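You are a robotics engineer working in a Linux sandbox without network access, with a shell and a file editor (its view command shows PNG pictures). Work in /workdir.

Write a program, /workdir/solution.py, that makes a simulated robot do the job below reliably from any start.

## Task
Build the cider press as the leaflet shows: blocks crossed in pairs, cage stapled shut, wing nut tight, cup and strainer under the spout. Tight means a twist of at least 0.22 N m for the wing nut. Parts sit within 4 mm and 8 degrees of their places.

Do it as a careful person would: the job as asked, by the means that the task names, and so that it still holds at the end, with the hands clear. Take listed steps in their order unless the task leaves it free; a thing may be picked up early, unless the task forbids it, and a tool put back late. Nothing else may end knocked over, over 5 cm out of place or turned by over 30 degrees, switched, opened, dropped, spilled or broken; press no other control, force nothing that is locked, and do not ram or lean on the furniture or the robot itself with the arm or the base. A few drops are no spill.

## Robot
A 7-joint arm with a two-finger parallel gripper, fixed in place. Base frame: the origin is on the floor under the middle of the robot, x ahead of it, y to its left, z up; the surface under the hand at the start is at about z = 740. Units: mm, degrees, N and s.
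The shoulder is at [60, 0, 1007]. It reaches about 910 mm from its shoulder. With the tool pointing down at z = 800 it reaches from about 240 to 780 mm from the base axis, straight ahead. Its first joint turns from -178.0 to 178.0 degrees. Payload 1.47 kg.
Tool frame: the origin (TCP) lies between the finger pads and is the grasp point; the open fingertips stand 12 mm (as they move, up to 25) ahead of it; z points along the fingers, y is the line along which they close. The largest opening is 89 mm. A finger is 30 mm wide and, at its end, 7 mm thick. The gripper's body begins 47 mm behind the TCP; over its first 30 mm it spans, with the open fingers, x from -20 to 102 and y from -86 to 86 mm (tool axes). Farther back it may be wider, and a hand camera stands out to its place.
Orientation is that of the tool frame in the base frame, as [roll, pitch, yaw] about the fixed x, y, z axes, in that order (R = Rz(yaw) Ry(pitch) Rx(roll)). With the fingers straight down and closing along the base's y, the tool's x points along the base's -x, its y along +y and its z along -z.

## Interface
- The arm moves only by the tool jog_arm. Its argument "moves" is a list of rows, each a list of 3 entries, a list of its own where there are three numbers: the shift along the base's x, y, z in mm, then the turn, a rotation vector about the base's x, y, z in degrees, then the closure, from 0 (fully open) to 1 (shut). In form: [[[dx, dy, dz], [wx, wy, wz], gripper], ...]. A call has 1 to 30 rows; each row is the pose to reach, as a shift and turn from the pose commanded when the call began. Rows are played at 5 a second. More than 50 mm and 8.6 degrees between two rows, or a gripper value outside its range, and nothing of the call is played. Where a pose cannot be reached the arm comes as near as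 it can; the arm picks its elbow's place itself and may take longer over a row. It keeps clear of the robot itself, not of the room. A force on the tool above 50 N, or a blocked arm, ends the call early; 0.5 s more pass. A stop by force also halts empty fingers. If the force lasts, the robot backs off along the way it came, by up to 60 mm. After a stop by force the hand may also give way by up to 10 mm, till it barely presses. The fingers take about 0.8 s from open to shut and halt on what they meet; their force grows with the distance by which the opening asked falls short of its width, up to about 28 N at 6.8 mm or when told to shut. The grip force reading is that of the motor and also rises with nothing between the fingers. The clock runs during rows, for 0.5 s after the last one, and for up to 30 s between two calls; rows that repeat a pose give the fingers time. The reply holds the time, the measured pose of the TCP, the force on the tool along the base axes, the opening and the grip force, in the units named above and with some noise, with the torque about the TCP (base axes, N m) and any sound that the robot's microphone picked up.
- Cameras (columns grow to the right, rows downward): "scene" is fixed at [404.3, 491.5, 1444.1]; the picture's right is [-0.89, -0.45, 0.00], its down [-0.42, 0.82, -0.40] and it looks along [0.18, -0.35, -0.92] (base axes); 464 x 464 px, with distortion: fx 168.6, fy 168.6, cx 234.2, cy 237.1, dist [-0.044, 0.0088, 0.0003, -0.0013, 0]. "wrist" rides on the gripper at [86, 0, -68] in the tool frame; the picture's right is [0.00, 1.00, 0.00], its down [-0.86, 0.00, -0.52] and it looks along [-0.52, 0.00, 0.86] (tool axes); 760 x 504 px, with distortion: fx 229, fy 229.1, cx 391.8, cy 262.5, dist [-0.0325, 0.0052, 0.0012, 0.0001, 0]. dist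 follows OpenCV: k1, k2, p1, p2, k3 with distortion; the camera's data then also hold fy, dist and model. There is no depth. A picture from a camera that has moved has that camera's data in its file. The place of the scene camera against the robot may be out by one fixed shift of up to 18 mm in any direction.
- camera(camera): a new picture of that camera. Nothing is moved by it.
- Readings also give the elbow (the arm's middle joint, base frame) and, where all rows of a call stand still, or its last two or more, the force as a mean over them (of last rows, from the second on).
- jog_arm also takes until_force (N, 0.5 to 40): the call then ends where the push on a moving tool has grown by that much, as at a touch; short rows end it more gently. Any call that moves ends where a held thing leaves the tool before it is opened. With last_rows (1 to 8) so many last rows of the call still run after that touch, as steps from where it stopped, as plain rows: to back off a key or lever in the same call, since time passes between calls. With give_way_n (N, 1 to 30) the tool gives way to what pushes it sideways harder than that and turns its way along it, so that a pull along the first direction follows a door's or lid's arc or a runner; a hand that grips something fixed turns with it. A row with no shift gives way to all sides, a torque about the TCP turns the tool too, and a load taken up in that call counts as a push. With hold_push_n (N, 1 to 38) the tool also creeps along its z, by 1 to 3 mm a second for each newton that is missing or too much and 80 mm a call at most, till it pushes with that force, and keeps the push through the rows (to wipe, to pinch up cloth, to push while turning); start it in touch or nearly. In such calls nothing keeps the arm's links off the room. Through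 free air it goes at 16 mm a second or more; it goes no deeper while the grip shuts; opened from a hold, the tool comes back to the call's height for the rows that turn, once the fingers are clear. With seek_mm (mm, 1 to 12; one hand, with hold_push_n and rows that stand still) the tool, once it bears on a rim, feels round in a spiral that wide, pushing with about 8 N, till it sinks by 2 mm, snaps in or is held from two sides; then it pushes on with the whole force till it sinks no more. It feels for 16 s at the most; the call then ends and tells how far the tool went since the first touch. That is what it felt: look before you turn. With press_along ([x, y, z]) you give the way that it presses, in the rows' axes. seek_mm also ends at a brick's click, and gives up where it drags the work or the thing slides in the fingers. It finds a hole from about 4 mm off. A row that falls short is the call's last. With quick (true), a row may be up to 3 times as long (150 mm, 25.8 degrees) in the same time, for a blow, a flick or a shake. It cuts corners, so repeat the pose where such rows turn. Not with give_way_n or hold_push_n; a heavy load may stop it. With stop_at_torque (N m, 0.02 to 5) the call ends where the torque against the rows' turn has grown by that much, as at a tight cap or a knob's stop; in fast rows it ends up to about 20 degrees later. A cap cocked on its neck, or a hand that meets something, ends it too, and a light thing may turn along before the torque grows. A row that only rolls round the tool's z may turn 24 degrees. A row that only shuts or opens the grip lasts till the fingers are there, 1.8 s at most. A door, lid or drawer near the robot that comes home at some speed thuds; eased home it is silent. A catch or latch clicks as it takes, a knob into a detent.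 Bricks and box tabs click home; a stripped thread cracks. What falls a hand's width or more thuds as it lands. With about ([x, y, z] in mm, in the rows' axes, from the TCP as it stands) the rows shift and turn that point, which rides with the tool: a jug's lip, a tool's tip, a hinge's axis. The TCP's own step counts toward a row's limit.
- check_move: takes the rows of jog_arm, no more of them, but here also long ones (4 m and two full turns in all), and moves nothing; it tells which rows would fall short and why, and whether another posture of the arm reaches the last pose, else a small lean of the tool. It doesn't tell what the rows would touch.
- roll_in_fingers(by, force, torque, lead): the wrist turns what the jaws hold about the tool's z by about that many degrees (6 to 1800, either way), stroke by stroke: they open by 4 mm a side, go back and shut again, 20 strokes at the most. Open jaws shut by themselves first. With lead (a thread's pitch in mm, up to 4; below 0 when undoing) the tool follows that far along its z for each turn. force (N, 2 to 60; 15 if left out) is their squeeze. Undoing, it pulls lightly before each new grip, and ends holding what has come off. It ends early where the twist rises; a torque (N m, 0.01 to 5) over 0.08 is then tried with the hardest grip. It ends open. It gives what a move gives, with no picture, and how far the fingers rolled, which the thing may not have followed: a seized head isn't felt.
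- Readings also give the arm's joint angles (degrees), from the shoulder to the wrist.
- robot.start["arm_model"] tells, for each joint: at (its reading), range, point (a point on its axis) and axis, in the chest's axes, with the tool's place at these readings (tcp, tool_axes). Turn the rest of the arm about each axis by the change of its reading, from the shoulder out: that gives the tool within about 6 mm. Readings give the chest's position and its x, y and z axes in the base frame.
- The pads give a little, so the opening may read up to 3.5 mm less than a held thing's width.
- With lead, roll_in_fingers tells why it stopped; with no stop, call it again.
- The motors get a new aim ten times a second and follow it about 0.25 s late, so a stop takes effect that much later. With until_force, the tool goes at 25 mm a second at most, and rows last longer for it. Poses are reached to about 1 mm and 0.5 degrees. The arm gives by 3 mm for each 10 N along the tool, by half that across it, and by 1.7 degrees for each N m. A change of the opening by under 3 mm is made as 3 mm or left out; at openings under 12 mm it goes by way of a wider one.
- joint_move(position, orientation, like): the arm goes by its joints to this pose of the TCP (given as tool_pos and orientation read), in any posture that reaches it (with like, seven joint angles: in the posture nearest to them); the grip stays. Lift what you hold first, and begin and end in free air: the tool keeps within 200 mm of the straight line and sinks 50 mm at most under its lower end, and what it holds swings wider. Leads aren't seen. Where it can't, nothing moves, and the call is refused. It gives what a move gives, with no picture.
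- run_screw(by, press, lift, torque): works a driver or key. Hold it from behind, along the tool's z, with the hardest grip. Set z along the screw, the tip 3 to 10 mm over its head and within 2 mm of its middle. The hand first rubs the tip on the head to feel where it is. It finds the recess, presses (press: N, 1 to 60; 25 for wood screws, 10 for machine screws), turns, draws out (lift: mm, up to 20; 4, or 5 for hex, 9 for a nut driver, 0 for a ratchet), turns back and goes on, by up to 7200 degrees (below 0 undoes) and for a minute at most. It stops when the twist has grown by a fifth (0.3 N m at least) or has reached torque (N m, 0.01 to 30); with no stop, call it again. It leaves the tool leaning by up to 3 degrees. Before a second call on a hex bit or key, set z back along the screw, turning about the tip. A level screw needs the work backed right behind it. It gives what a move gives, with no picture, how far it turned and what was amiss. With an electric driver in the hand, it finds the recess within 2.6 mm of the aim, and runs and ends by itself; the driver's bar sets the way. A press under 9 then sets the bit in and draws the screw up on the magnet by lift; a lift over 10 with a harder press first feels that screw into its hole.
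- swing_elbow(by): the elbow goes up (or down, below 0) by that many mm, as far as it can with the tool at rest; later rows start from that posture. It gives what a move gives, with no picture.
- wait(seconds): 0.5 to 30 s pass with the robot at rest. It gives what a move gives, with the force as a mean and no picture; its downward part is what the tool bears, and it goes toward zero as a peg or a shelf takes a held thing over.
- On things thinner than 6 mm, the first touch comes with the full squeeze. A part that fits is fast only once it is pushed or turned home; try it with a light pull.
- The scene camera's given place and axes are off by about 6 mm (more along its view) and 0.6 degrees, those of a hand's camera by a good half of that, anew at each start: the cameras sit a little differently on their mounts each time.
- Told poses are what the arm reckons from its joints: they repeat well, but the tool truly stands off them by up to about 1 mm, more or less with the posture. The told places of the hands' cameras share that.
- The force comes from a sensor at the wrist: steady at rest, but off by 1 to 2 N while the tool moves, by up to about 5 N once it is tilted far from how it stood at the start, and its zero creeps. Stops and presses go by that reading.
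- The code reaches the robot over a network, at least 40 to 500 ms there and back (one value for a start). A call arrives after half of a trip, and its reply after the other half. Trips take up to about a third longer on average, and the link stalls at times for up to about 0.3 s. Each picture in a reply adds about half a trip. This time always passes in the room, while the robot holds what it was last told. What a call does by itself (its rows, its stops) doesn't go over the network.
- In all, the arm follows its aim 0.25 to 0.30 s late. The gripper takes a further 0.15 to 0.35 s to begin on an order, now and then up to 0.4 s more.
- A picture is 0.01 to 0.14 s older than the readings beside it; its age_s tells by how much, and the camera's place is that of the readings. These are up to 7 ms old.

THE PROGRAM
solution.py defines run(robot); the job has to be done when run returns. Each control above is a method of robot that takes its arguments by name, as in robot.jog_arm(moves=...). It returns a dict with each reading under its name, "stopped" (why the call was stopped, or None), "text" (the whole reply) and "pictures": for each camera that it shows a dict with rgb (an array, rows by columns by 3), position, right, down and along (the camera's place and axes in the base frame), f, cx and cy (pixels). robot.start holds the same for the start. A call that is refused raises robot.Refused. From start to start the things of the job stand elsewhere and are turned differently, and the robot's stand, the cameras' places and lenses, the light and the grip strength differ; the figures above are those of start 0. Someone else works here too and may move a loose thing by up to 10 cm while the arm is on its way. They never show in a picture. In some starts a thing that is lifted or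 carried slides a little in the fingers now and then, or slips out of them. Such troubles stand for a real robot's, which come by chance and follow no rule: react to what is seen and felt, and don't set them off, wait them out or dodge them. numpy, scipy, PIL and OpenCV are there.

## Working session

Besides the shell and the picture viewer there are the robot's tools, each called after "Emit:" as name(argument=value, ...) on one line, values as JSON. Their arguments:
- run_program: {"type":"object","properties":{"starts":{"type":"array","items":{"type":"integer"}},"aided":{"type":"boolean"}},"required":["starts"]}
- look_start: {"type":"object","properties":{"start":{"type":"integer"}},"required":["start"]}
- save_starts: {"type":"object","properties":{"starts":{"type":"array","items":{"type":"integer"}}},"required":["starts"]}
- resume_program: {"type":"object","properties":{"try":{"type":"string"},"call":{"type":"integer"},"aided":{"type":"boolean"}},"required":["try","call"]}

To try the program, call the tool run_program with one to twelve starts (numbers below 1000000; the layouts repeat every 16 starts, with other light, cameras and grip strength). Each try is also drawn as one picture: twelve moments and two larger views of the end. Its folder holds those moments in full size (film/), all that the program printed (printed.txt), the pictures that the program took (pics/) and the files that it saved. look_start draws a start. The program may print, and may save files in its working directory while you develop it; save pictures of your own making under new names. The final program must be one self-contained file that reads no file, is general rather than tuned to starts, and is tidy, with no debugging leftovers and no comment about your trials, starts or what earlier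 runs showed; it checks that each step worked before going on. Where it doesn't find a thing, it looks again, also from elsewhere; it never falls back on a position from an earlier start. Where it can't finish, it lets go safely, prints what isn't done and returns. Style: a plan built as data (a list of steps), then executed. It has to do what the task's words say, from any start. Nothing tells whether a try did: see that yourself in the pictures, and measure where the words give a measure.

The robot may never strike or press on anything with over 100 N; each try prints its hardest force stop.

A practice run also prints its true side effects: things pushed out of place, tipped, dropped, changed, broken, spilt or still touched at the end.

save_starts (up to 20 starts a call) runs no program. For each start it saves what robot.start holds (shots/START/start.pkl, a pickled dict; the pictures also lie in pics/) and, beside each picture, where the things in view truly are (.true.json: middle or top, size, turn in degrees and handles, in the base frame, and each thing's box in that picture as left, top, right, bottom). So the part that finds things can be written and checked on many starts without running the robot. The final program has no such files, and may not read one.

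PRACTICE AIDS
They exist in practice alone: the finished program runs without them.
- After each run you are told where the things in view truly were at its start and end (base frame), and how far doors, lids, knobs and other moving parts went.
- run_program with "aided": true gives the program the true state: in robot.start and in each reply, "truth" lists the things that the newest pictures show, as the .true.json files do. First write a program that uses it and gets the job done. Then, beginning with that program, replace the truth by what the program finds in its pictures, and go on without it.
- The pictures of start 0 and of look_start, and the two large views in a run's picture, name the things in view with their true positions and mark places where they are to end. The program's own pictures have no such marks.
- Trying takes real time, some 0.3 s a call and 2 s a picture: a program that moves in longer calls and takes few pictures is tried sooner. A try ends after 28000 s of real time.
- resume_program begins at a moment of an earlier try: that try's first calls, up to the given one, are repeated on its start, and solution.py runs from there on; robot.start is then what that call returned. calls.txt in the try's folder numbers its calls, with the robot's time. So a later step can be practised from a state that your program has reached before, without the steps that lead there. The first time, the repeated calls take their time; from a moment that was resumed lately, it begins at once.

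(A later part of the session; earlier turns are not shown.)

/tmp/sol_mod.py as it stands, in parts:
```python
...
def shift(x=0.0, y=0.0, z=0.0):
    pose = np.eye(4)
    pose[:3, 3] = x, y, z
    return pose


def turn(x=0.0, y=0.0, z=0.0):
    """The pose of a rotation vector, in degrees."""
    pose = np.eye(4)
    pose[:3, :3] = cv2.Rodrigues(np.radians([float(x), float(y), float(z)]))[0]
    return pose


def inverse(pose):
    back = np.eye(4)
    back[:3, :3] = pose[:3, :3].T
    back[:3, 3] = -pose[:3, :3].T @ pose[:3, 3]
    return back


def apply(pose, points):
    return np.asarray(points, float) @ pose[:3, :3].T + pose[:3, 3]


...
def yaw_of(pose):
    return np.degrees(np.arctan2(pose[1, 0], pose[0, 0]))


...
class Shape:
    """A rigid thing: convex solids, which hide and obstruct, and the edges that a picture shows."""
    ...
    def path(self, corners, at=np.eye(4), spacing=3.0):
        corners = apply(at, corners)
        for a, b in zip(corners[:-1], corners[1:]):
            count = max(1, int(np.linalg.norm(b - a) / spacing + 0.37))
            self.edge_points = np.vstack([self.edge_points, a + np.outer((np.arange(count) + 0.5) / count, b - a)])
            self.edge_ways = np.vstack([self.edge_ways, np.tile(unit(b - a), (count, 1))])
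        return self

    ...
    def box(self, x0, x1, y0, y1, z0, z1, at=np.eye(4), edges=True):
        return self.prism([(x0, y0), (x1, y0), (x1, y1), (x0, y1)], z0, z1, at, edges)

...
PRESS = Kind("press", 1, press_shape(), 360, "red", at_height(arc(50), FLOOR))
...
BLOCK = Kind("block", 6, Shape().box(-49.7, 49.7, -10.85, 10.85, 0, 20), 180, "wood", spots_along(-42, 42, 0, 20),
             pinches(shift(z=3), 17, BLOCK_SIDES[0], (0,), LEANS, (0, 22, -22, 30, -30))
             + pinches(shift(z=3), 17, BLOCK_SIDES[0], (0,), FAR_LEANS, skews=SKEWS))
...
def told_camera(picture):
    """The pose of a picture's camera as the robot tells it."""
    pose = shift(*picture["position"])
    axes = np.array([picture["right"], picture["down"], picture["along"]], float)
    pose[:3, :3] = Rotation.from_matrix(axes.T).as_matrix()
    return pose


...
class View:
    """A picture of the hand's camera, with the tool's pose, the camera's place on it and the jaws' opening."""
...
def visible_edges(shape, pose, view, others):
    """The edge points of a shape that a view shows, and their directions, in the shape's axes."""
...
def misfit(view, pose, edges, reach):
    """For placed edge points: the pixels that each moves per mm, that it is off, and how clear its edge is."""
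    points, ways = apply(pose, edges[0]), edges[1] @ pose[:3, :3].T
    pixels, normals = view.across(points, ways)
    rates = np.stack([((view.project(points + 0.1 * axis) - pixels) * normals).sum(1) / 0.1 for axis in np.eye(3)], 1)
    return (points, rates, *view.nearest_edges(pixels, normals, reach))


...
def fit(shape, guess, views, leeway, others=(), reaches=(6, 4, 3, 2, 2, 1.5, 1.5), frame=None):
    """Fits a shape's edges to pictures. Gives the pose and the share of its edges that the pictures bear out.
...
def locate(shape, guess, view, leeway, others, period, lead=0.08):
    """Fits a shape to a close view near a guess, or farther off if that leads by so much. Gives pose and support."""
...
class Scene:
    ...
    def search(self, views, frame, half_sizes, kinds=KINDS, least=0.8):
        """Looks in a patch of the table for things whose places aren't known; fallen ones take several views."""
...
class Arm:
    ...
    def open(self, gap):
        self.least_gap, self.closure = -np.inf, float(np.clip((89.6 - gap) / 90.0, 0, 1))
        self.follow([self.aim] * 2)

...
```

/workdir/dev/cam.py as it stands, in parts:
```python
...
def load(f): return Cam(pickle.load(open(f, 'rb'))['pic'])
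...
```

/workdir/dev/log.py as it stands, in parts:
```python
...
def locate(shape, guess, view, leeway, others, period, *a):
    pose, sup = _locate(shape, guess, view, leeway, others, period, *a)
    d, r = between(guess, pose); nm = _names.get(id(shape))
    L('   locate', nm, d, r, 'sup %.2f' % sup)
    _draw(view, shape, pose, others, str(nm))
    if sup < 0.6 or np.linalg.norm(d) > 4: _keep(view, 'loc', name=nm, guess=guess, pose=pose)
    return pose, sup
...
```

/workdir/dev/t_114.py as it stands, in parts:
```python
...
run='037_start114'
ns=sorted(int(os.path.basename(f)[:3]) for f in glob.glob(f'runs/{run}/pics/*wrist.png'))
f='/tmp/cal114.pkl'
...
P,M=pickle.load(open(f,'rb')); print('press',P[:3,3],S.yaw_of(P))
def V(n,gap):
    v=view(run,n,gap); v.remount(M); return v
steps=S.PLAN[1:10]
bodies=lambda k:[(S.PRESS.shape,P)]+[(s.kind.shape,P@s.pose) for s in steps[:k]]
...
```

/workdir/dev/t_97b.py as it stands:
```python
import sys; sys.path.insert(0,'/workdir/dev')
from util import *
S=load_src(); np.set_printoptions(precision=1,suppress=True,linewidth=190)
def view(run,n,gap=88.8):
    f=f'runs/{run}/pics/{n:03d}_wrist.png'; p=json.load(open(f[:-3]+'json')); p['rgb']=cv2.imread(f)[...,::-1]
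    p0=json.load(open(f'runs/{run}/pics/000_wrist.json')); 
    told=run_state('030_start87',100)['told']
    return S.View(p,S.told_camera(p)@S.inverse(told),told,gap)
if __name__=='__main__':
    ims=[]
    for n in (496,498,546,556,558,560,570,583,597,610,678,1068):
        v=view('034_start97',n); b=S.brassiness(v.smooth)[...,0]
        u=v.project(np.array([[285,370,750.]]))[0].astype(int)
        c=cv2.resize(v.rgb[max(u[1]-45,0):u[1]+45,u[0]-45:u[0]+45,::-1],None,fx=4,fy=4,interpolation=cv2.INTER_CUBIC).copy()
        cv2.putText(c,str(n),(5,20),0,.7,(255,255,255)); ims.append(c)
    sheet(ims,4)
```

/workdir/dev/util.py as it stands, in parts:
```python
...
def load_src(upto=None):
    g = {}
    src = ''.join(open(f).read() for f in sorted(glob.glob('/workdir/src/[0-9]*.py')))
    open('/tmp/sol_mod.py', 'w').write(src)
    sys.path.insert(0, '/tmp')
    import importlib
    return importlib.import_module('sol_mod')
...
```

View /workdir/view/a.png

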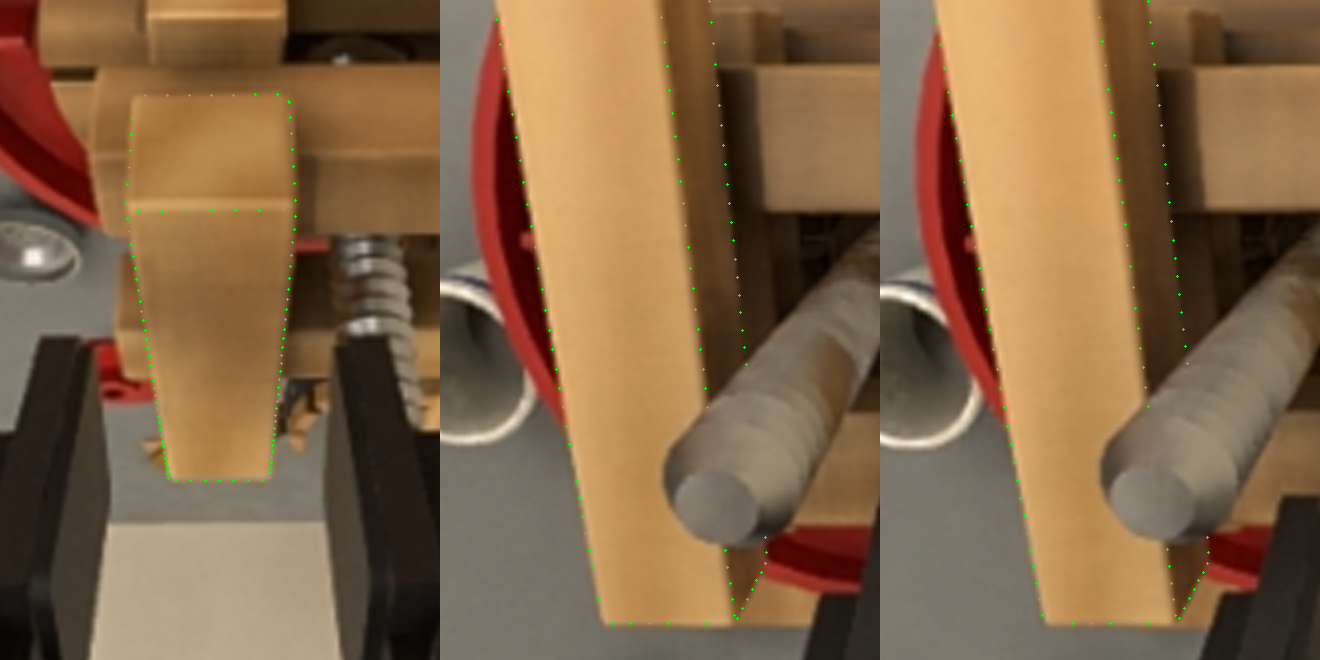

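```bash
cd /workdir; python3 - <<'EOF'
s=open('dev/t_114.py').read()
s=s[:s.index('ims=[]')]+'''
for n,gap,top in ((189,31,3),(209,22,3),(212,22,3),(218,31,4),(233,22,4),(236,22,4),(241,31,5),(257,22,5),(260,22,5),(265,31,6),(291,22,6),(293,22,6),(298,31,7),(313,22,7),(315,22,7),(320,31,8),(336,19,8),(345,28,8),(505,30,8)):
    v=V(n,gap); B=bodies(top+1)
    pp,ps=S.fit(S.PRESS.shape,P,[v],(1,1,.5,.05,.05,.2),B[1:])
    out=[]
    for k in range(max(3,top-3),top+1):
        g=P@steps[k].pose; oth=B[:k+1]+B[k+2:]
        pose,sup=S.locate(S.BLOCK.shape,g,v,(3,3,.5,.3,.3,4),oth,180,1)
        out.append('b%d %s %.2f'%(k-2,pose[:3,3]-g[:3,3],sup))
    print(n,'eye',(v.eye-P[:3,3]).round(),'press',pp[:3,3]-P[:3,3],' | '.join(out))
'''
open('dev/t_114b.py','w').write(s)
EOF
python3 dev/t_114b.py | tail -19
```

```text
189 eye [  25. -136.  249.] press [-0.3  0.3  0.3] b1 [-0.3 -0.9  0.2] 0.88
209 eye [ -31. -136.  349.] press [-0.2  0.   0.7] b1 [ 0.3 -1.3 -0. ] 0.91
212 eye [ -31. -136.  247.] press [-0.3  0.1  0.8] b1 [ 0.7 -0.4 -0. ] 0.89
218 eye [ -33. -136.  248.] press [-0.1  0.   0.8] b1 [ 0.8 -0.7 -0.1] 0.88 | b2 [-0.4  0.3  0.2] 0.94
233 eye [135.  25. 348.] press [0.  0.  0.3] b1 [-1.  -2.7  0. ] 0.99 | b2 [-1.6 -1.5  0.1] 0.91
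236 eye [134.  26. 268.] press [-0.2 -0.   0.3] b1 [-1.6 -2.9  0.3] 0.83 | b2 [-1.8 -2.1  0. ] 0.71
241 eye [134.  26. 269.] press [0.2 0.3 0.4] b1 [-1.6 -2.8  0.2] 0.69 | b2 [-1.5 -1.3  0.3] 0.77 | b3 [0.7 0.  0.2] 0.93
257 eye [ 41. -31. 386.] press [0.2 0.2 0.4] b1 [ 0.5 -1.3 -0. ] 0.35 | b2 [ 0.3 -1.1  0. ] 0.20 | b3 [2.3 0.3 0. ] 0.91
260 eye [ 41. -30. 306.] press [0.1 0.2 0.6] b1 [0.5 0.3 0.1] 0.48 | b2 [-0.7  0.3  0. ] 0.33 | b3 [ 2.6  0.3 -0.1] 0.92
265 eye [ 41. -30. 306.] press [0.1 0.4 0.6] b1 [0.5 0.6 0.1] 0.63 | b2 [-0.4 -0.4  0.1] 0.36 | b3 [ 2.6  0.6 -0.1] 0.89 | b4 [0.4 0.2 0.2] 0.90
291 eye [-28. 146. 327.] press [-0.6  0.5  0.2] b1 [ 0.2 -3.4  0.1] 0.72 | b2 [-0.7 -2.4  0. ] 1.00 | b3 [ 1.9 -0.5  0.2] 0.71 | b4 [-0.5 -0.4  0.2] 0.71
293 eye [-26. 145. 268.] press [-0.6  0.4  0.4] b1 [ 0.2 -3.8  0.1] 0.74 | b2 [-0.8 -2.8  0.1] 0.96 | b3 [ 1.6 -1.6  0.4] 0.68 | b4 [ 0.2 -1.6  0.2] 0.57
298 eye [-27. 146. 268.] press [-0.5  0.4  0.2] b2 [-0.5 -2.5  0.1] 1.00 | b3 [ 1.9 -1.6  0.3] 0.63 | b4 [ 0.1 -1.   0.1] 0.77 | b5 [-1.2  1.5  0.1] 0.96
313 eye [ 28.  40. 386.] press [-0.   0.1  0.5] b2 [-0.4 -1.3  0. ] 0.63 | b3 [2.1 0.1 0. ] 0.37 | b4 [ 0.3 -0.3  0.1] 0.25 | b5 [-1.3  3.8  0.1] 0.96
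315 eye [ 28.  41. 326.] press [-0.1  0.3  0.6] b2 [-0.8 -1.6  0. ] 0.78 | b3 [-1.1  0.3  0.1] 0.45 | b4 [ 0.4 -0.5  0. ] 0.35 | b5 [-1.5  3.3 -0. ] 0.60
320 eye [ 30.  40. 326.] press [-0.1  0.3  0.5] b3 [-1.3  0.2  0.1] 0.58 | b4 [-1.5 -0.5  0.1] 0.64 | b5 [-1.4  3.4  0. ] 0.64 | b6 [-0.7 -0.5  0.2] 0.92
336 eye [ 90. 148. 385.] press [0.2 0.1 0.4] b3 [ 1.4 -0.8 -0. ] 0.35 | b4 [ 1.2 -1.   0. ] 0.30 | b5 [-1.2  2.7 -0.1] 0.73 | b6 [-0.6 -2.1 -0. ] 0.49
345 eye [ 90.  71. 304.] press [-0.1  0.   0.4] b3 [ 1.6 -0.7 -0. ] 0.58 | b4 [-0.3 -0.8 -0. ] 0.73 | b5 [-2.2  2.5 -0.1] 0.87 | b6 [-1.4 -1.3  0.1] 0.77
505 eye [ -4. -91. 370.] press [-0.1 -0.6  0.2] b3 [ 1.8 -1.7 -0. ] 0.32 | b4 [-0.1 -0.1  0. ] 0.79 | b5 [-1.1 -1.1 -0. ] 0.36 | b6 [-0.2 -1.  -0. ] 0.48
```

```bash
cd /workdir; cat > dev/t_blk.py <<'EOF'
import json,glob,os,numpy as np
T={109:((410,40),[(410,11,910),(411,68,910),(438,40,930),(382,41,930)]),
110:((410,-60),[(410,-32,910),(411,-88,910),(383,-59,930),(438,-60,930)]),
111:((510,-10),[(510,18,910),(511,-38,910),(482,-11,930),(539,-11,930)]),
112:((460,90),[(432,90,930),(460,62,910),(488,90,930),(460,118,910)]),
113:((410,-60),[(410,-89,910),(411,-33,910),(437,-62,930),(381,-59,930)]),
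114:((460,90),[(463,118,910),(488,89,930),(432,94,930),(461,62,910)]),
115:((410,40),[(409,68,910),(439,40,930),(411,12,910),(382,39,930)]),
116:((460,-10),[(458,-36,910),(459,19,910),(431,-8,930),(487,-9,930)]),
117:((460,-210),[(461,-238,910),(432,-213,890),(489,-210,930),(461,-183,910),(432,-210,930)]),
118:((460,-110),[(460,-139,910),(461,-82,910),(489,-110,930),(432,-110,930)]),
119:((410,40),[(411,68,910),(412,11,910),(438,40,930),(382,39,930)]),
120:((460,-60),[(432,-61,890),(432,-60,930),(460,-88,910),(488,-60,930),(460,-32,910)])}
rows=[]
for s,(c,B) in T.items():
    V=[]
    for f in sorted(glob.glob(f'runs/037_start{s}/pics/*wrist.json')):
        p=json.load(open(f)); a=np.array(p['along']); d=np.array(p['down'])
        z=0.856*a-0.517*d; x=-0.517*a-0.856*d
        V.append((np.array(p['position'])-86*x+68*z,np.array(p['position']),x,z))
    for b in B:
        ax=0 if b[2]==910 else 1
        m=[v for v in V if abs(v[0][1-ax]-b[1-ax])<5 and abs(v[0][ax]-c[ax])<60 and 44<v[0][2]-b[2]<64 and abs(v[2][1-ax])<0.1]
        t,e,x,z=m[-1]; side=np.sign(x[ax])
        rows.append((round((e[ax]-c[ax])*side),round(-np.degrees(np.arcsin(x[2]))),round((t[ax]-c[ax])*side),(b[ax]-c[ax])*side,s))
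for r in sorted(rows): print('eye %4d lean %3d tcp %3d  error toward camera %2d  start %d'%r)
EOF
python3 dev/t_blk.py; grep -n "^LEANS\|^FAR_LEANS\|SKEWS =" src/*.py
```

```text
eye  -24 lean -44 tcp -39  error toward camera -1  start 111
eye   -8 lean -37 tcp -36  error toward camera  1  start 116
eye   16 lean -24 tcp -35  error toward camera  0  start 119
eye   16 lean -23 tcp -36  error toward camera  0  start 112
eye   30 lean -16 tcp -35  error toward camera  0  start 118
eye   34 lean -13 tcp -34  error toward camera  0  start 118
eye   34 lean -12 tcp -35  error toward camera -1  start 111
eye   35 lean -13 tcp -33  error toward camera -1  start 115
eye   35 lean -12 tcp -34  error toward camera -1  start 114
eye   36 lean -13 tcp -33  error toward camera  0  start 112
eye   36 lean -13 tcp -32  error toward camera  0  start 109
eye   36 lean -12 tcp -34  error toward camera -1  start 113
eye   36 lean -12 tcp -34  error toward camera  0  start 110
eye   36 lean -12 tcp -34  error toward camera  0  start 120
eye   36 lean -12 tcp -33  error toward camera -1  start 116
eye   36 lean -12 tcp -33  error toward camera  0  start 115
eye   37 lean -13 tcp -31  error toward camera  0  start 117
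eye   37 lean -12 tcp -33  error toward camera -2  start 116
eye   37 lean -12 tcp -33  error toward camera  0  start 112
eye   37 lean -12 tcp -32  error toward camera -1  start 115
eye   37 lean -12 tcp -32  error toward camera  0  start 111
eye   37 lean -12 tcp -32  error toward camera  0  start 112
eye   37 lean -12 tcp -32  error toward camera  0  start 120
eye   37 lean -11 tcp -34  error toward camera  0  start 120
eye   38 lean -13 tcp -31  error toward camera  2  start 116
eye   38 lean -12 tcp -33  error toward camera  0  start 110
eye   38 lean -12 tcp -32  error toward camera -1  start 119
eye   38 lean -12 tcp -32  error toward camera  0  start 120
eye   38 lean -12 tcp -32  error toward camera  1  start 111
eye   39 lean -12 tcp -31  error toward camera  1  start 115
eye   39 lean -12 tcp -30  error toward camera  1  start 114
eye   39 lean -11 tcp -32  error toward camera  2  start 113
eye  130 lean  11 tcp  32  error toward camera  1  start 118
eye  130 lean  11 tcp  33  error toward camera  1  start 109
eye  131 lean  11 tcp  33  error toward camera  0  start 118
eye  131 lean  12 tcp  33  error toward camera  0  start 109
eye  131 lean  12 tcp  33  error toward camera  0  start 117
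eye  131 lean  12 tcp  33  error toward camera  1  start 110
eye  131 lean  12 tcp  33  error toward camera  2  start 119
eye  132 lean  12 tcp  33  error toward camera  1  start 109
eye  132 lean  12 tcp  33  error toward camera  1  start 117
eye  132 lean  12 tcp  33  error toward camera  1  start 119
eye  132 lean  12 tcp  33  error toward camera  1  start 120
eye  132 lean  12 tcp  34  error toward camera  0  start 113
eye  132 lean  12 tcp  34  error toward camera  1  start 110
eye  133 lean  11 tcp  35  error toward camera  3  start 114
eye  133 lean  12 tcp  34  error toward camera  1  start 113
eye  133 lean  14 tcp  34  error toward camera  1  start 117
eye  134 lean  12 tcp  36  error toward camera  3  start 117
eye  141 lean  23 tcp  35  error toward camera  4  start 114
src/25_parts.py:173:LEANS, FAR_LEANS, SKEWS = (0, 12, -12, 24, -24, 35, -36, -48), (-36, -48, -56), (25, -25, 34, -34, 42, -42)
```

```bash
cd /workdir; python3 - <<'EOF'
import re,glob
for f in ['runs/038_start111/log.txt']+sorted(glob.glob('runs/030_start*/log.txt'))[:4]:
    L=[l for l in open(f) if 'REFUSED' not in l]
    cur=None
    for l in L:
        if 'STEP' in l: cur=l.split('STEP ')[1].split(' t=')[0]
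        if cur and cur.startswith('block'):
            if ' take ' in l: print('\n',f[5:16],cur,re.search(r'\] (-?\d+ lean \S+)',l).group(1),end=' ')
            m=re.search(r'(locate block|held block|placed off) (\[[^\]]*\])',l)
            if m: print(m.group(1)[0]+re.sub(r'\s+',' ',m.group(2)),end=' ')
EOF
```

```text
 038_start11 block 1 -92 lean -12 l[-0.4 -0.5 -0.4] h[0.2 0.1 0.1] h[0.1 0.1 0.1] l[0. 0.3 0.1] p[-0.3 0.1 0.3] 
 038_start11 block 2 -84 lean -12 l[-0.3 -0.4 -0.8] h[-0.3 0.1 -0.5] h[-0.4 0.1 -0.5] l[-0.2 0.2 0.1] p[ 0. -0.3 0.3] 
 038_start11 block 3 36 lean -12 l[-0.3 -0.6 -0.1] h[ 0.3 0.1 -0.3] h[ 0.1 0.1 -0.2] l[ 0.2 -0.1 0.1] p[-0.1 -0.4 0.2] 
 038_start11 block 4 60 lean -12 l[ 0.1 0.1 -0.5] 
 038_start11 block 4 52 lean -12 l[-0.3 -0.4 -0.4] h[-0.7 0.1 0.1] h[-0.7 0.1 0. ] l[-0.2 0.1 0. ] p[0.3 0.5 0.2] 
 038_start11 block 5 84 lean -12 l[ 0.3 -0. -0.5] h[ 0. 0.1 -0.2] h[-0. 0.1 -0.2] l[ 0.2 -0.1 0.1] p[ 0.2 -0.3 -0. ] 
 038_start11 block 6 -21 lean -48 l[-0.9 -0.3 -0.3] h[0.1 0.2 0.2] h[0.1 0. 0.2] l[ 0. -0.1 0.1] p[ 0.1 -0.3 0.1] 
 030_start85 block 1 -8 lean 12 l[-0.6 0.1 -0.3] h[-0.4 -0.1 -0.3] h[-0.3 0. -0.4] l[-0.1 0.5 0.2] p[-0.3 0.7 0.5] 
 030_start85 block 2 13 lean 12 l[-0.2 -0. -0.4] h[-0.4 -0. -0.4] h[-0.4 -0.1 -0.4] l[-0.2 -0.1 0.3] l[-0.4 1.3 0.7] p[0.1 1.5 1.3] 
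 030_start85 block 3 -73 lean 12 l[ 0.1 1.1 -0.4] h[ 0.1 -0.3 -0.2] h[-0.1 0.1 -0.2] l[-0.1 0.7 0.2] p[-0.4 0.5 0.2] 
 030_start85 block 4 39 lean 12 l[ 0.1 -0. -0.1] h[ 0.3 -0.1 0.1] h[-0.7 -0.1 -0.7] l[-0.7 0.5 0.1] p[-1.1 -0.2 -0.1] 
 030_start85 block 5 -73 lean 12 l[ 0.2 1.5 -0.3] h[-0. 0. -0.1] h[-0. -0.1 -0. ] l[-0.5 -1. 0. ] p[-1. -1.2 0. ] 
 030_start85 block 6 27 lean -12 l[ 0.5 -0. 0.2] h[ 0.4 0. -0.1] h[ 0.2 0.2 -0. ] l[0.2 0.2 0. ] p[0.1 0.2 0.1] 
 030_start86 block 1 75 lean 12 l[-0.6 0.2 0. ] h[-0.6 -0. -0.3] h[-0.6 -0.1 -0.4] l[-0. -1.5 0.4] p[ 0.5 -1. 0.4] 
 030_start86 block 2 -17 lean 12 l[-1.3 0.3 -0.7] h[-0.5 0. -0.4] h[-0.4 -0. -0.4] l[-0.4 -0.3 0.2] p[ 0.4 -0.4 0.2] 
 030_start86 block 3 -87 lean -12 l[-0.4 -0.1 -0.1] h[0.1 0. 0. ] h[ 0.1 0.1 -0. ] l[0.1 0. 0.3] p[0.3 0. 0.3] 
 030_start86 block 4 -15 lean 12 l[-1.1 0.3 -0.8] h[ 0.3 -0.2 0.1] h[-0.5 -0.3 -0.5] l[0.3 0.3 0.1] p[-0.4 -0.2 0.1] 
 030_start86 block 5 8 lean -12 l[-0.2 -0.1 -0.5] h[-0.3 -0.1 0.3] h[-0.3 -0. 0.3] l[0. 0.4 0.1] p[-0.1 -0.1 0.1] 
 030_start86 block 6 -82 lean -12 l[-0.3 0.2 0. ] h[-0.3 0. -0.1] h[-0.3 0.1 -0.1] l[0.3 0.6 0.1] p[0.2 0.7 0.1] 
 030_start87 block 1 -3 lean -12 l[-0.5 -0.3 0.2] h[ 0.3 -0.1 0.6] h[ 0.2 -0.1 0.5] l[ 0.3 -0. 0.2] p[0.3 0.1 0.3] 
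 030_start87 block 2 169 lean -12 l[ 0.3 -0.3 -0.2] h[ 0.2 -0.3 0.3] h[ 0.2 -0.3 0.3] l[0.4 0. 0.3] p[ 0.2 -0.4 0.4] 
 030_start87 block 3 -90 lean 12 l[-0.7 -0.1 0.1] 
 030_start87 block 3 90 lean -12 l[-0.3 -0.1 -0.2] h[-0.3 -0.2 -0.2] h[ 0.1 -0.3 0.3] l[-0.8 -0.3 0.1] p[-0.6 0.1 0.3] 
 030_start87 block 4 -78 lean 12 l[-0.6 0.6 -0.8] h[-0.4 -0.1 -0.3] h[-0.2 -0.3 -0.2] l[-0.3 0.1 0. ] p[-0. -0.3 0.1] 
 030_start87 block 5 -47 lean 12 l[-0.1 -1.6 -0.5] h[-0.3 -0.3 -0.3] h[-0.4 -0.4 -0.3] l[ 0. -1. 0.2] p[-0.1 -0.6 0.2] 
 030_start87 block 6 59 lean -12 l[-1.2 -0.4 0. ] h[-0.1 -0.3 -0.1] h[-0.2 -0.3 -0.1] l[ 0.5 -0.2 0.1] p[-0.6 0.1 0.5] 
 030_start88 block 1 1 lean 12 l[-1.6 -0.6 -0.4] h[ 0.1 -0.3 0. ] h[ 0.1 -0.1 -0. ] l[-0. -0. 0.1] p[-0.4 0.1 0. ] 
 030_start88 block 2 75 lean 12 l[-0.6 -0.5 -0.1] h[-0.5 -0.1 -0.5] h[-0.6 -0.1 -0.6] l[-0.3 -1.5 0.3] p[-0.2 -1.2 -0.2] 
 030_start88 block 3 -2 lean 12 l[-1.6 -0.2 -0.5] h[ 0.6 -0.1 0.6] h[ 0.7 -0.1 0.6] l[0.4 0.1 0.1] p[0.1 0.4 0.1] 
 030_start88 block 4 -45 lean 12 l[-1.7 0.4 -0.4] 
 030_start88 block 4 149 lean -45 l[-0.2 -0.5 -0.2] h[-0.2 -0. -0.3] h[-0.2 -0. -0.3] p[-10.3 68.8 -49.7] 
 030_start88 block 4 122 lean 45 l[-0.5 -0.9 0.3] h[-0. 0.2 0.1] h[-0. -0.3 0.1] p[ 69.7 -39.6 0. ] 
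 030_start88 block 4 150 lean -45 l[-0.8 -0.3 0.1] 
 030_start88 block 4 150 lean 12 l[-0.7 -0.4 -0.3] h[-0.1 -0.2 -0. ] h[-0.2 -0.2 -0. ] l[-1.8 0.3 -0.1] p[-1.3 -0.1 0.1] 
 030_start88 block 5 84 lean -12 l[-0.7 -1. 0.1] h[-0.5 -0.1 -0.4] h[-0.5 -0.1 -0.3] l[0.1 0.4 0.1] p[ 0.4 -0. -0.1] 
 030_start88 block 6 33 lean -12 l[-0.7 -0. 0.5] h[-0.1 -0.1 -0.3] h[-0.3 -0.1 0.1] l[ 0.4 0.3 -0.1] p[ 0.6 0.6 -0. ] 
```

```bash
cd /workdir; cat > dev/t_114c.py <<'EOF'
s=open('/workdir/dev/t_114.py').read()
exec(s[:s.index('ims=[]')])
def resid(v,pose,oth,shape=S.BLOCK.shape):
    e=S.visible_edges(shape,pose,v,oth); pts,rates,miss,clear=S.misfit(v,pose,e,3)
    out=[]
    for sx in (1,-1):
        for z in (0,20):
            m=(np.abs(e[1][:,1])>0.9)&(np.sign(e[0][:,0])==sx)&(np.abs(e[0][:,2]-z)<1)
            if m.any():
                r=rates[m]@pose[:3,0]
                out.append('end%+d z%d: n%d %.1fmm(%.1fpx) c%.1f'%(sx,z,m.sum(),np.median(miss[m]/r),np.median(miss[m]*np.sign(r)),clear[m].mean()))
    return out
for k,ns,gaps in ((7,(298,313,315,320),(31,22,22,31)),(5,(241,257,260,265),(31,22,22,31))):
    g=P@steps[k].pose; vs=[V(n,gp) for n,gp in zip(ns,gaps)]; oth=bodies(k)
    top,_=S.fit(S.BLOCK.shape,g,vs[1:2],(5,5,.05,.05,.05,4),oth)
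    both,sup=S.fit(S.BLOCK.shape,top,vs[:3],(5,5,5,.3,.3,4),oth)
    print(steps[k].name,'above',top[:3,3]-g[:3,3],'joint',both[:3,3]-g[:3,3],sup)
    for n,v in zip(ns,vs): print('  ',n,'eye',S.apply(S.inverse(top),v.eye).round(),*resid(v,top,oth),sep=' | ')
# on the table: close view before the grasp against the view from above
for above,close,xy in ((221,226,(469,466)),(277,282,(545,566)),(164,169,(341,470)),(192,198,(285,547)),(245,250,(633,378))):
    va,vc=V(above,31),V(close,44); yaw=S.yaw_of(vc.tool)
    c=vc.tool[:3,3]; best=None
    for off in (33,-33):
        g=S.shift(c[0],c[1],740)@S.turn(z=yaw)@S.shift(off)
        p,sup=S.locate(S.BLOCK.shape,g,va,(8,8,.05,.05,.05,4),[],180)
        if best is None or sup>best[1]: best=p,sup
    top=best[0]
    one,s1=S.locate(S.BLOCK.shape,top,vc,(4,4,1,.5,.5,4),[],180)
    both,sup=S.fit(S.BLOCK.shape,top,[va,vc],(5,5,5,.3,.3,4),[])
    print(above,close,'sup %.2f'%best[1],'close-above',(S.inverse(top)@one)[:3,3],'joint',(S.inverse(top)@both)[:3,3])
    for v in (va,vc): print('   eye',S.apply(S.inverse(top),v.eye).round(),*resid(v,top,[]),sep=' | ')
EOF
python3 dev/t_114c.py | tail -n +8
```

```text
block 5 above [-1.3  3.9  0. ] joint [-1.1  3.9  0.6] 0.9119016
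   | 298 | eye | [142.  -3.  89.] | end+1 z0: n7 0.2mm(0.2px) c0.5 | end+1 z20: n7 -0.1mm(-0.1px) c1.0 | end-1 z20: n7 -2.5mm(-1.0px) c1.0
   | 313 | eye | [ 37. -57. 207.] | end+1 z0: n1 0.2mm(0.2px) c1.0 | end+1 z20: n7 0.2mm(0.3px) c1.0 | end-1 z20: n7 -0.2mm(-0.2px) c1.0
   | 315 | eye | [ 37. -58. 147.] | end+1 z0: n1 -0.1mm(-0.3px) c1.0 | end+1 z20: n7 0.1mm(0.2px) c1.0 | end-1 z20: n7 -0.7mm(-0.9px) c1.0
   | 320 | eye | [ 36. -59. 147.] | end+1 z0: n1 0.1mm(0.1px) c1.0 | end+1 z20: n7 0.1mm(0.3px) c1.0 | end-1 z20: n7 -0.7mm(-0.9px) c1.0
block 3 above [2.4 0.3 0. ] joint [2.5 0.  1. ] 0.8670404
   | 241 | eye | [132.  -3. 110.] | end+1 z0: n7 -1.6mm(-2.1px) c1.0 | end+1 z20: n7 -2.1mm(-2.9px) c0.5 | end-1 z20: n7 -2.5mm(-1.4px) c1.0
   | 257 | eye | [ 39. -59. 226.] | end+1 z0: n1 0.6mm(0.7px) c0.4 | end+1 z20: n7 0.1mm(0.1px) c1.0 | end-1 z20: n7 -0.5mm(-0.5px) c1.0
   | 260 | eye | [ 38. -58. 146.] | end+1 z0: n1 0.4mm(0.7px) c1.0 | end+1 z20: n7 0.2mm(0.4px) c1.0 | end-1 z20: n1 2.5mm(3.2px) c0.0
   | 265 | eye | [ 38. -59. 146.] | end+1 z0: n1 0.3mm(0.6px) c1.0 | end+1 z20: n7 0.3mm(0.6px) c1.0 | end-1 z20: n1 2.5mm(3.2px) c0.0
221 226 sup 1.00 close-above [-2.2 -0.6 -0.1] joint [-0.9 -0.4  1.1]
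   eye | [ -3. -17. 442.] | end+1 z20: n7 0.0mm(0.0px) c1.0 | end-1 z20: n7 0.0mm(0.0px) c1.0
   eye | [136.  -2. 126.] | end+1 z0: n7 -0.0mm(-0.1px) c0.8 | end+1 z20: n7 -2.0mm(-2.6px) c1.0 | end-1 z20: n7 -2.7mm(-1.5px) c0.9
277 282 sup 0.76 close-above [-2.3  0.6  0.7] joint [0.6 0.5 2.3]
   eye | [167. 103. 446.] | end+1 z0: n7 -1.3mm(-0.7px) c0.9 | end+1 z20: n7 0.6mm(0.3px) c1.0 | end-1 z20: n7 -0.1mm(-0.1px) c1.0
   eye | [146.  -3. 105.] | end+1 z0: n7 -1.5mm(-1.9px) c0.8 | end+1 z20: n7 -0.3mm(-0.3px) c1.0 | end-1 z20: n7 -4.6mm(-2.0px) c1.0
164 169 sup 1.00 close-above [-1.7  0.5  0.2] joint [-0.2  0.4  1. ]
   eye | [ -2.   0. 439.] | end+1 z20: n7 -0.0mm(-0.0px) c1.0 | end-1 z20: n7 -0.0mm(-0.0px) c1.0
   eye | [136.  -2. 125.] | end+1 z0: n7 -1.9mm(-2.3px) c0.8 | end+1 z20: n7 -0.8mm(-1.0px) c1.0 | end-1 z20: n7 -2.5mm(-1.4px) c1.0
192 198 sup 1.00 close-above [-1.   0.   0.3] joint [-0.1 -0.   1. ]
   eye | [ -4.  -0. 441.] | end+1 z20: n7 0.1mm(0.1px) c1.0 | end-1 z20: n7 -0.2mm(-0.1px) c1.0
   eye | [136.  -2. 125.] | end+1 z0: n7 -0.4mm(-0.6px) c0.7 | end+1 z20: n7 -0.8mm(-1.1px) c1.0 | end-1 z20: n7 -2.1mm(-1.2px) c1.0
245 250 sup 0.98 close-above [-0.1 -0.3  0.5] joint [-0.1 -0.3  1. ]
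   eye | [-78. -43. 444.] | end+1 z20: n7 0.1mm(0.1px) c1.0 | end-1 z0: n7 0.8mm(0.4px) c1.0 | end-1 z20: n7 -0.4mm(-0.2px) c1.0
   eye | [ 41.  -2. 164.] | end+1 z20: n7 0.0mm(0.0px) c1.0 | end-1 z20: n7 -0.7mm(-0.9px) c1.0
```

```bash
cd /workdir; cat > dev/t_bias.py <<'EOF'
import sys,re; sys.path.insert(0,'/workdir/dev')
from util import *
S=load_src(); np.set_printoptions(precision=1,suppress=True,linewidth=190)
def mk(run,n,gap,st):
    f=f'runs/{run}/pics/{n:03d}_wrist.png'; p=json.load(open(f[:-3]+'json')); p['rgb']=cv2.imread(f)[...,::-1]
    return S.View(p,S.told_camera(p)@S.inverse(st['told']),st['mount'],gap)
def cases():
    for d in sorted(glob.glob('runs/030_start*')+glob.glob('runs/029_start*')+glob.glob('runs/038_start*')):
        run=d[5:]; L=[l for l in open(d+'/log.txt') if 'REFUSED' not in l]
        pics=sorted(int(os.path.basename(f)[:3]) for f in glob.glob(d+'/pics/*wrist.png'))
        st=None
        for i,l in enumerate(L):
            n=int(l[1:l.index(']')]) if l[0]=='[' else 0
            if 'STEP block' in l:
                st=pickle.load(open(f'{d}/state{n:03d}.pkl','rb'))
                t=next((j for j in range(i+1,len(L)) if ' take block' in L[j]),None)
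                if any('SETBACK' in x for x in L[i:t+6]): continue
                m=re.search(r'\[(\d+)\]  take block \[(.*?)\] (-?\d+) lean (-?\d+) -> (-?\d+) skew (\S+)',L[t])
                if m.group(6)!='0': continue
                n0=int(m.group(1)); pose=S.shift(*map(float,m.group(2).split()))@S.turn(z=int(m.group(3)))
                yield run,st,max(p for p in pics if p<=n0),min(p for p in pics if p>n0),pose,int(m.group(4))
if __name__=='__main__':
    out=[]
    shapes={'now':S.BLOCK.shape,'up.6':S.Shape().box(-49.7,49.7,-10.85,10.85,.6,20.6),'up1':S.Shape().box(-49.7,49.7,-10.85,10.85,1,21),
            'b1.2t.6':S.Shape().box(-49.7,49.7,-10.85,10.85,1.2,20.6)}
    for run,st,a,c,pose,lean in cases():
        va,vc=mk(run,a,31,st),mk(run,c,44,st); pose[2,3]=740
        r={}
        for k,sh in shapes.items():
            top,s0=S.fit(sh,pose,[va],(4,4,.05,.05,.05,4))
            one,s1=S.locate(sh,top,vc,(4,4,1,.5,.5,4),[],180)
            e=S.apply(S.inverse(top),vc.eye); d=(S.inverse(top)@one)[:3,3]
            r[k]=(d[0]*np.sign(e[0]),d[2],s1)
            if k=='now':
                both,sup=S.fit(sh,top,[va,vc],(5,5,5,.3,.3,4)); r['z']=both[2,3]-740; r['eye']=abs(e[0])
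        out.append((run,lean,r))
    pickle.dump(out,open('/tmp/bias.pkl','wb'))
    for name,sel in (('oblique',lambda r:r['eye']>100),('above',lambda r:r['eye']<100)):
        R=[r for _,_,r in out if sel(r)]; print(name,len(R),'joint z %.2f +- %.2f'%(np.mean([r['z'] for r in R]),np.std([r['z'] for r in R])))
        for k in shapes:
            A=np.array([r[k] for r in R]); print('  %-8s along %.2f +- %.2f  min %.1f max %.1f  dz %.2f  sup %.2f'%(k,A[:,0].mean(),A[:,0].std(),A[:,0].min(),A[:,0].max(),A[:,1].mean(),A[:,2].mean()))
EOF
time python3 dev/t_bias.py
```

```text
oblique 92 joint z -0.34 +- 0.64
  now      along -0.03 +- 0.55  min -2.6 max 2.1  dz -0.07  sup 0.48
  up.6     along 0.11 +- 0.58  min -1.8 max 2.6  dz -0.12  sup 0.48
  up1      along 0.16 +- 0.63  min -1.3 max 2.5  dz -0.15  sup 0.47
  b1.2t.6  along 0.15 +- 0.72  min -1.8 max 4.4  dz -0.11  sup 0.49
above 38 joint z -0.60 +- 0.74
  now      along 0.06 +- 0.62  min -1.2 max 2.6  dz -0.24  sup 0.69
  up.6     along 0.09 +- 0.55  min -0.7 max 1.9  dz -0.31  sup 0.69
  up1      along 0.11 +- 0.57  min -1.0 max 1.9  dz -0.35  sup 0.68
  b1.2t.6  along 0.08 +- 0.53  min -0.6 max 1.9  dz -0.30  sup 0.71
real	0m23.678s
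user	0m22.658s
sys	0m0.916s
```

```bash
cd /workdir; python3 - <<'EOF'
s=open('dev/t_bias.py').read()
s=s.replace("""        st=None
""","""        st=None
        ref=[int(l[1:l.index(']')]) for l in open(d+'/log.txt') if 'REFUSED' in l and l[0]=='[']
        cams=[int(l.split()[0]) for l in open(d+'/calls.txt') if l.strip().endswith('camera')]
        pic=dict(zip(cams,pics[1:]))
""").replace("""yield run,st,max(p for p in pics if p<=n0),min(p for p in pics if p>n0),pose,int(m.group(4))""",
"""n0-=sum(r<=n0 for r in ref)
                yield run,st,pic[max(p for p in cams if p<=n0)],pic[min(p for p in cams if p>n0)],pose,int(m.group(4))""")
open('dev/t_bias.py','w').write(s)
EOF
grep -c REFUSED runs/038_start111/log.txt; time python3 dev/t_bias.py
```

```text
0Traceback (most recent call last):
  File "/workdir/dev/t_bias.py", line 31, in <module>
    va,vc=mk(run,a,31,st),mk(run,c,44,st); pose[2,3]=740
          ~~^^^^^^^^^^^^^
  File "/workdir/dev/t_bias.py", line 5, in mk
    f=f'runs/{run}/pics/{n:03d}_wrist.png'; p=json.load(open(f[:-3]+'json')); p['rgb']=cv2.imread(f)[...,::-1]
                                                        ~~~~^^^^^^^^^^^^^^^
FileNotFoundError: [Errno 2] No such file or directory: 'runs/030_start93/pics/102_wrist.json'

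real	0m22.020s
user	0m21.166s
sys	0m0.964s
```

```bash
cd /workdir; sed -i "s/        va,vc=mk(run,a,31,st),mk(run,c,44,st); pose\[2,3\]=740/        try: va,vc=mk(run,a,31,st),mk(run,c,44,st); pose[2,3]=740\n        except FileNotFoundError: continue/" dev/t_bias.py; time python3 dev/t_bias.py; ls runs/030_start93/pics | wc -l; ls runs/030_start92/pics | wc -l; grep -c camera runs/030_start92/calls.txt; df -h /workdir | tail -1
```

```text
oblique 49 joint z -0.38 +- 0.46
  now      along -0.46 +- 0.61  min -1.4 max 0.8  dz -0.43  sup 0.83
  up.6     along -0.03 +- 0.60  min -1.1 max 1.0  dz -0.69  sup 0.80
  up1      along 0.12 +- 0.80  min -3.3 max 1.2  dz -0.88  sup 0.80
  b1.2t.6  along -0.03 +- 0.47  min -0.9 max 0.8  dz -0.69  sup 0.88
above 78 joint z -0.18 +- 0.45
  now      along 0.02 +- 0.41  min -1.0 max 1.2  dz -0.12  sup 0.99
  up.6     along 0.12 +- 0.42  min -0.8 max 1.4  dz -0.46  sup 0.99
  up1      along 0.19 +- 0.45  min -1.1 max 1.6  dz -0.67  sup 0.98
  b1.2t.6  along 0.12 +- 0.42  min -0.8 max 1.3  dz -0.46  sup 0.99
1034
274
135
/dev/vda        252G   19G   63G  24% /
real	0m24.865s
user	0m24.024s
sys	0m1.095s
```

```bash
cd /workdir; sed -n 95,222p src/10_geometry.py; cat > dev/t_bias2.py <<'EOF'
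import sys; sys.path.insert(0,'/workdir/dev')
from t_bias import *
B=lambda b,t,l=49.7,w=10.85: S.Shape().box(-l,l,-w,w,b,t)
shapes={'now':B(0,20),'b1':B(1,20),'b1.5':B(1.5,20),'b1t.3':B(1,20.3),'b1.2t.6':B(1.2,20.6),'b1w':B(1,20,49.7,10.6),'b1l':B(1,20,50,10.85),'b1t.3w':B(1,20.3,49.7,10.6),'b1l-':B(1,20,49.3,10.85)}
out=[]
for run,st,a,c,pose,lean in cases():
    try: va,vc=mk(run,a,31,st),mk(run,c,44,st); pose[2,3]=740
    except FileNotFoundError: continue
    r={}
    for k,sh in shapes.items():
        top,s0=S.fit(sh,pose,[va],(4,4,.05,.05,.05,4))
        one,s1=S.locate(sh,top,vc,(4,4,1,.5,.5,4),[],180)
        e=S.apply(S.inverse(top),vc.eye); d=(S.inverse(top)@one)[:3,3]
        r[k]=(d[0]*np.sign(e[0]),d[2],s1); r['eye']=abs(e[0])
    out.append(r)
for name,sel in (('oblique',lambda r:r['eye']>100),('above',lambda r:r['eye']<100)):
    R=[r for r in out if sel(r)]; print(name,len(R))
    for k in shapes:
        A=np.array([r[k] for r in R]); print('  %-8s along %.2f +- %.2f  min %.1f max %.1f  dz %.2f  sup %.2f'%(k,A[:,0].mean(),A[:,0].std(),A[:,0].min(),A[:,0].max(),A[:,1].mean(),A[:,2].mean()))
EOF
python3 dev/t_bias2.py
```

```text
    return np.c_[outline, np.full(len(outline), float(z))]


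def skin(corners, spacing):
    """Points all over the surface of a convex solid."""
    points = []
    for a, b, c in corners[ConvexHull(corners).simplices]:
        count = int(max(np.linalg.norm([b - a, c - a, c - b], axis=1)) / (spacing / 2)) + 1
        points += [a + (i * (b - a) + j * (c - a)) / count for i in range(count + 1) for j in range(count + 1 - i)]
    points = np.vstack([corners, points])
    thinned = np.unique(np.floor(points / spacing), axis=0, return_index=True)[1]
    return np.vstack([corners, points[thinned]])


class Shape:
    """A rigid thing: convex solids, which hide and obstruct, and the edges that a picture shows."""

    def __init__(self, gleams=False):
        self.gleams, self.hulls, self.rounds = gleams, [], []
        self.edge_points, self.edge_ways = np.zeros((0, 3)), np.zeros((0, 3))
        self.planes, self.first_plane = np.zeros((0, 4)), []

    def solid(self, corners, at=np.eye(4)):
        corners = apply(at, corners)
        faces = ConvexHull(corners).equations
        faces = faces[np.unique(faces.round(3) + 0.0, axis=0, return_index=True)[1]]
        self.hulls.append(corners)
        self.first_plane.append(len(self.planes))
        self.planes = np.vstack([self.planes, faces])
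        self.corners = np.vstack(self.hulls)
        self.middle, self.half = (self.corners.min(0) + self.corners.max(0)) / 2, np.ptp(self.corners, axis=0) / 2
        self.radius = np.linalg.norm(self.corners - self.middle, axis=1).max()
        return self

    def path(self, corners, at=np.eye(4), spacing=3.0):
        corners = apply(at, corners)
        for a, b in zip(corners[:-1], corners[1:]):
            count = max(1, int(np.linalg.norm(b - a) / spacing + 0.37))
            self.edge_points = np.vstack([self.edge_points, a + np.outer((np.arange(count) + 0.5) / count, b - a)])
            self.edge_ways = np.vstack([self.edge_ways, np.tile(unit(b - a), (count, 1))])
        return self

    def circle(self, radius, z, at=np.eye(4), first=0.0, last=360.0):
        count = max(16, int(np.radians(last - first) * radius / 3.0))
        rim = at_height(arc(radius, first, last, 2 * count + 1)[1::2], z)
        self.edge_points = np.vstack([self.edge_points, apply(at, rim)])
        self.edge_ways = np.vstack([self.edge_ways, unit(np.cross(UP, rim)) @ at[:3, :3].T])
        return self

    def prism(self, outline, z0, z1, at=np.eye(4), edges=True):
        low, high = at_height(outline, z0), at_height(outline, z1)
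        if edges:
            for corners in [np.vstack([low, low[:1]]), np.vstack([high, high[:1]]), *zip(low, high)]:
                self.path(corners, at)
        return self.solid(np.vstack([low, high]), at)

    def box(self, x0, x1, y0, y1, z0, z1, at=np.eye(4), edges=True):
        return self.prism([(x0, y0), (x1, y0), (x1, y1), (x0, y1)], z0, z1, at, edges)

    def drum(self, radius, z0, z1, at=np.eye(4), rims=True, sides=True):
        if rims:
            self.circle(radius, z0, at).circle(radius, z1, at)
        if sides and z1 - z0 > 6:
            self.rod(*apply(at, np.outer((z0 + 1.3, z1 - 1.3), UP)), radius, radius)
        return self.prism(arc(radius, count=13 if radius < 10 else 25)[:-1], z0, z1, at, edges=False)

    def rod(self, a, b, radius_a, radius_b, spacing=2.6, faces=np.zeros((0, 3))):
        """The outline of a round surface from a to b, all round or only between faces with these normals."""
        count = max(2, int(np.linalg.norm(b - a) / spacing))
        shares = (np.arange(count)[:, None] + 0.5) / count
        self.rounds.append((a + shares * (b - a), unit(b - a), radius_a + shares * (radius_b - radius_a), faces))
        return self

    def rounded_box(self, half_sizes, radius, at):
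        signs = np.array(list(product((-1, 1), repeat=3)))
        inner = apply(at, signs * (np.array(half_sizes) - radius))
        for a, b in zip(*np.nonzero(np.triu(signs @ signs.T == 1))):
            self.rod(inner[a], inner[b], radius, radius, 1.8, (at[:3, :3] * signs[a]).T[signs[a] == signs[b]])
        ball = radius * unit(np.array(list(product((-1, 0, 1), repeat=3)), float))
        return self.solid((inner[:, None] + ball @ at[:3, :3].T).reshape(-1, 3))

    @cached_property
    def skin(self):
        return np.vstack([skin(hull, 9.0) for hull in self.hulls])

    def laid(self, pose):
        """The pose, turned like this one, in which the shape lies on z = 0 with its middle over the origin."""
        return shift(*-apply(pose, self.middle)[:2], -apply(pose, self.corners)[:, 2].min()) @ pose

    def edges(self, eye):
        """Points on the edges and outlines that an eye there may see, and their directions."""
        points, ways = [self.edge_points], [self.edge_ways]
        for line, axis, radii, faces in self.rounds:
            toward = eye - line[0] - axis * ((eye - line[0]) @ axis)
            sine = radii.mean() / max(np.linalg.norm(toward), 1e-6)
            for side in (-1, 1) if sine < 0.8 else ():
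                out = sine * unit(toward) + side * np.sqrt(1 - sine ** 2) * np.cross(axis, unit(toward))
                if (faces @ out > -0.01).all():
                    points.append(line + radii * out)
                    ways.append(np.tile(unit(points[-1][-1] - points[-1][0]), (len(line), 1)))
        return np.vstack(points), np.vstack(ways)

    def distance(self, points):
        """How far, at least, each point lies outside."""
        heights = points @ self.planes[:, :3].T + self.planes[:, 3]
        return np.maximum.reduceat(heights, self.first_plane, axis=1).min(1)

    def hides(self, eye, points, grow=-0.35):
        """Which points the solids, grown by that much, hide from the eye."""
        start = points @ self.planes[:, :3].T + self.planes[:, 3] - grow
        rate = unit(eye - points) @ self.planes[:, :3].T
        cross = -start / np.where(np.abs(rate) < 1e-9, 1e-9, rate)
        entering = rate <= -1e-9
        enter = np.maximum.reduceat(np.where(entering, cross, 0.0), self.first_plane, axis=1)
        leave = np.minimum.reduceat(np.where(entering, np.inf, cross), self.first_plane, axis=1)
        leave = np.minimum(leave, np.linalg.norm(eye - points, axis=1)[:, None])
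        return (leave > np.maximum(enter, 0.0) + 0.05).any(1)


def clearance(points, bodies, far=20.0):
    """How near points come to these (shape, pose) bodies; far, if they keep farther off than that."""
    least = far
    for shape, pose in bodies:
        local = apply(inverse(pose), points)
        local = local[(np.abs(local - shape.middle) < shape.half + least).all(1)]
        if len(local):
            least = min(least, shape.distance(local).min())
    return least
oblique 49
  now      along -0.46 +- 0.61  min -1.4 max 0.8  dz -0.43  sup 0.83
  b1       along -0.23 +- 0.45  min -1.1 max 0.6  dz -0.37  sup 0.92
  b1.5     along -0.14 +- 0.47  min -1.1 max 0.8  dz -0.33  sup 0.92
  b1t.3    along -0.17 +- 0.46  min -1.1 max 0.7  dz -0.54  sup 0.90
  b1.2t.6  along -0.03 +- 0.47  min -0.9 max 0.8  dz -0.69  sup 0.88
  b1w      along 0.44 +- 0.51  min -0.5 max 1.3  dz 0.23  sup 0.91
  b1l      along -0.45 +- 0.47  min -1.4 max 0.4  dz -0.50  sup 0.92
  b1t.3w   along 0.55 +- 0.54  min -0.5 max 1.5  dz 0.06  sup 0.87
  b1l-     along 0.06 +- 0.45  min -0.9 max 1.1  dz -0.24  sup 0.90
above 78
  now      along 0.02 +- 0.41  min -1.0 max 1.2  dz -0.12  sup 0.99
  b1       along 0.01 +- 0.40  min -0.9 max 1.2  dz -0.12  sup 0.99
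  b1.5     along 0.02 +- 0.40  min -0.9 max 1.2  dz -0.12  sup 0.99
  b1t.3    along 0.07 +- 0.41  min -0.8 max 1.3  dz -0.29  sup 0.99
  b1.2t.6  along 0.12 +- 0.42  min -0.8 max 1.3  dz -0.46  sup 0.99
  b1w      along 0.06 +- 0.41  min -0.9 max 1.3  dz 0.24  sup 0.99
  b1l      along -0.15 +- 0.42  min -1.2 max 1.2  dz -0.45  sup 0.98
  b1t.3w   along 0.11 +- 0.41  min -0.8 max 1.4  dz 0.10  sup 0.99
  b1l-     along 0.23 +- 0.45  min -0.9 max 1.3  dz 0.32  sup 0.98
```

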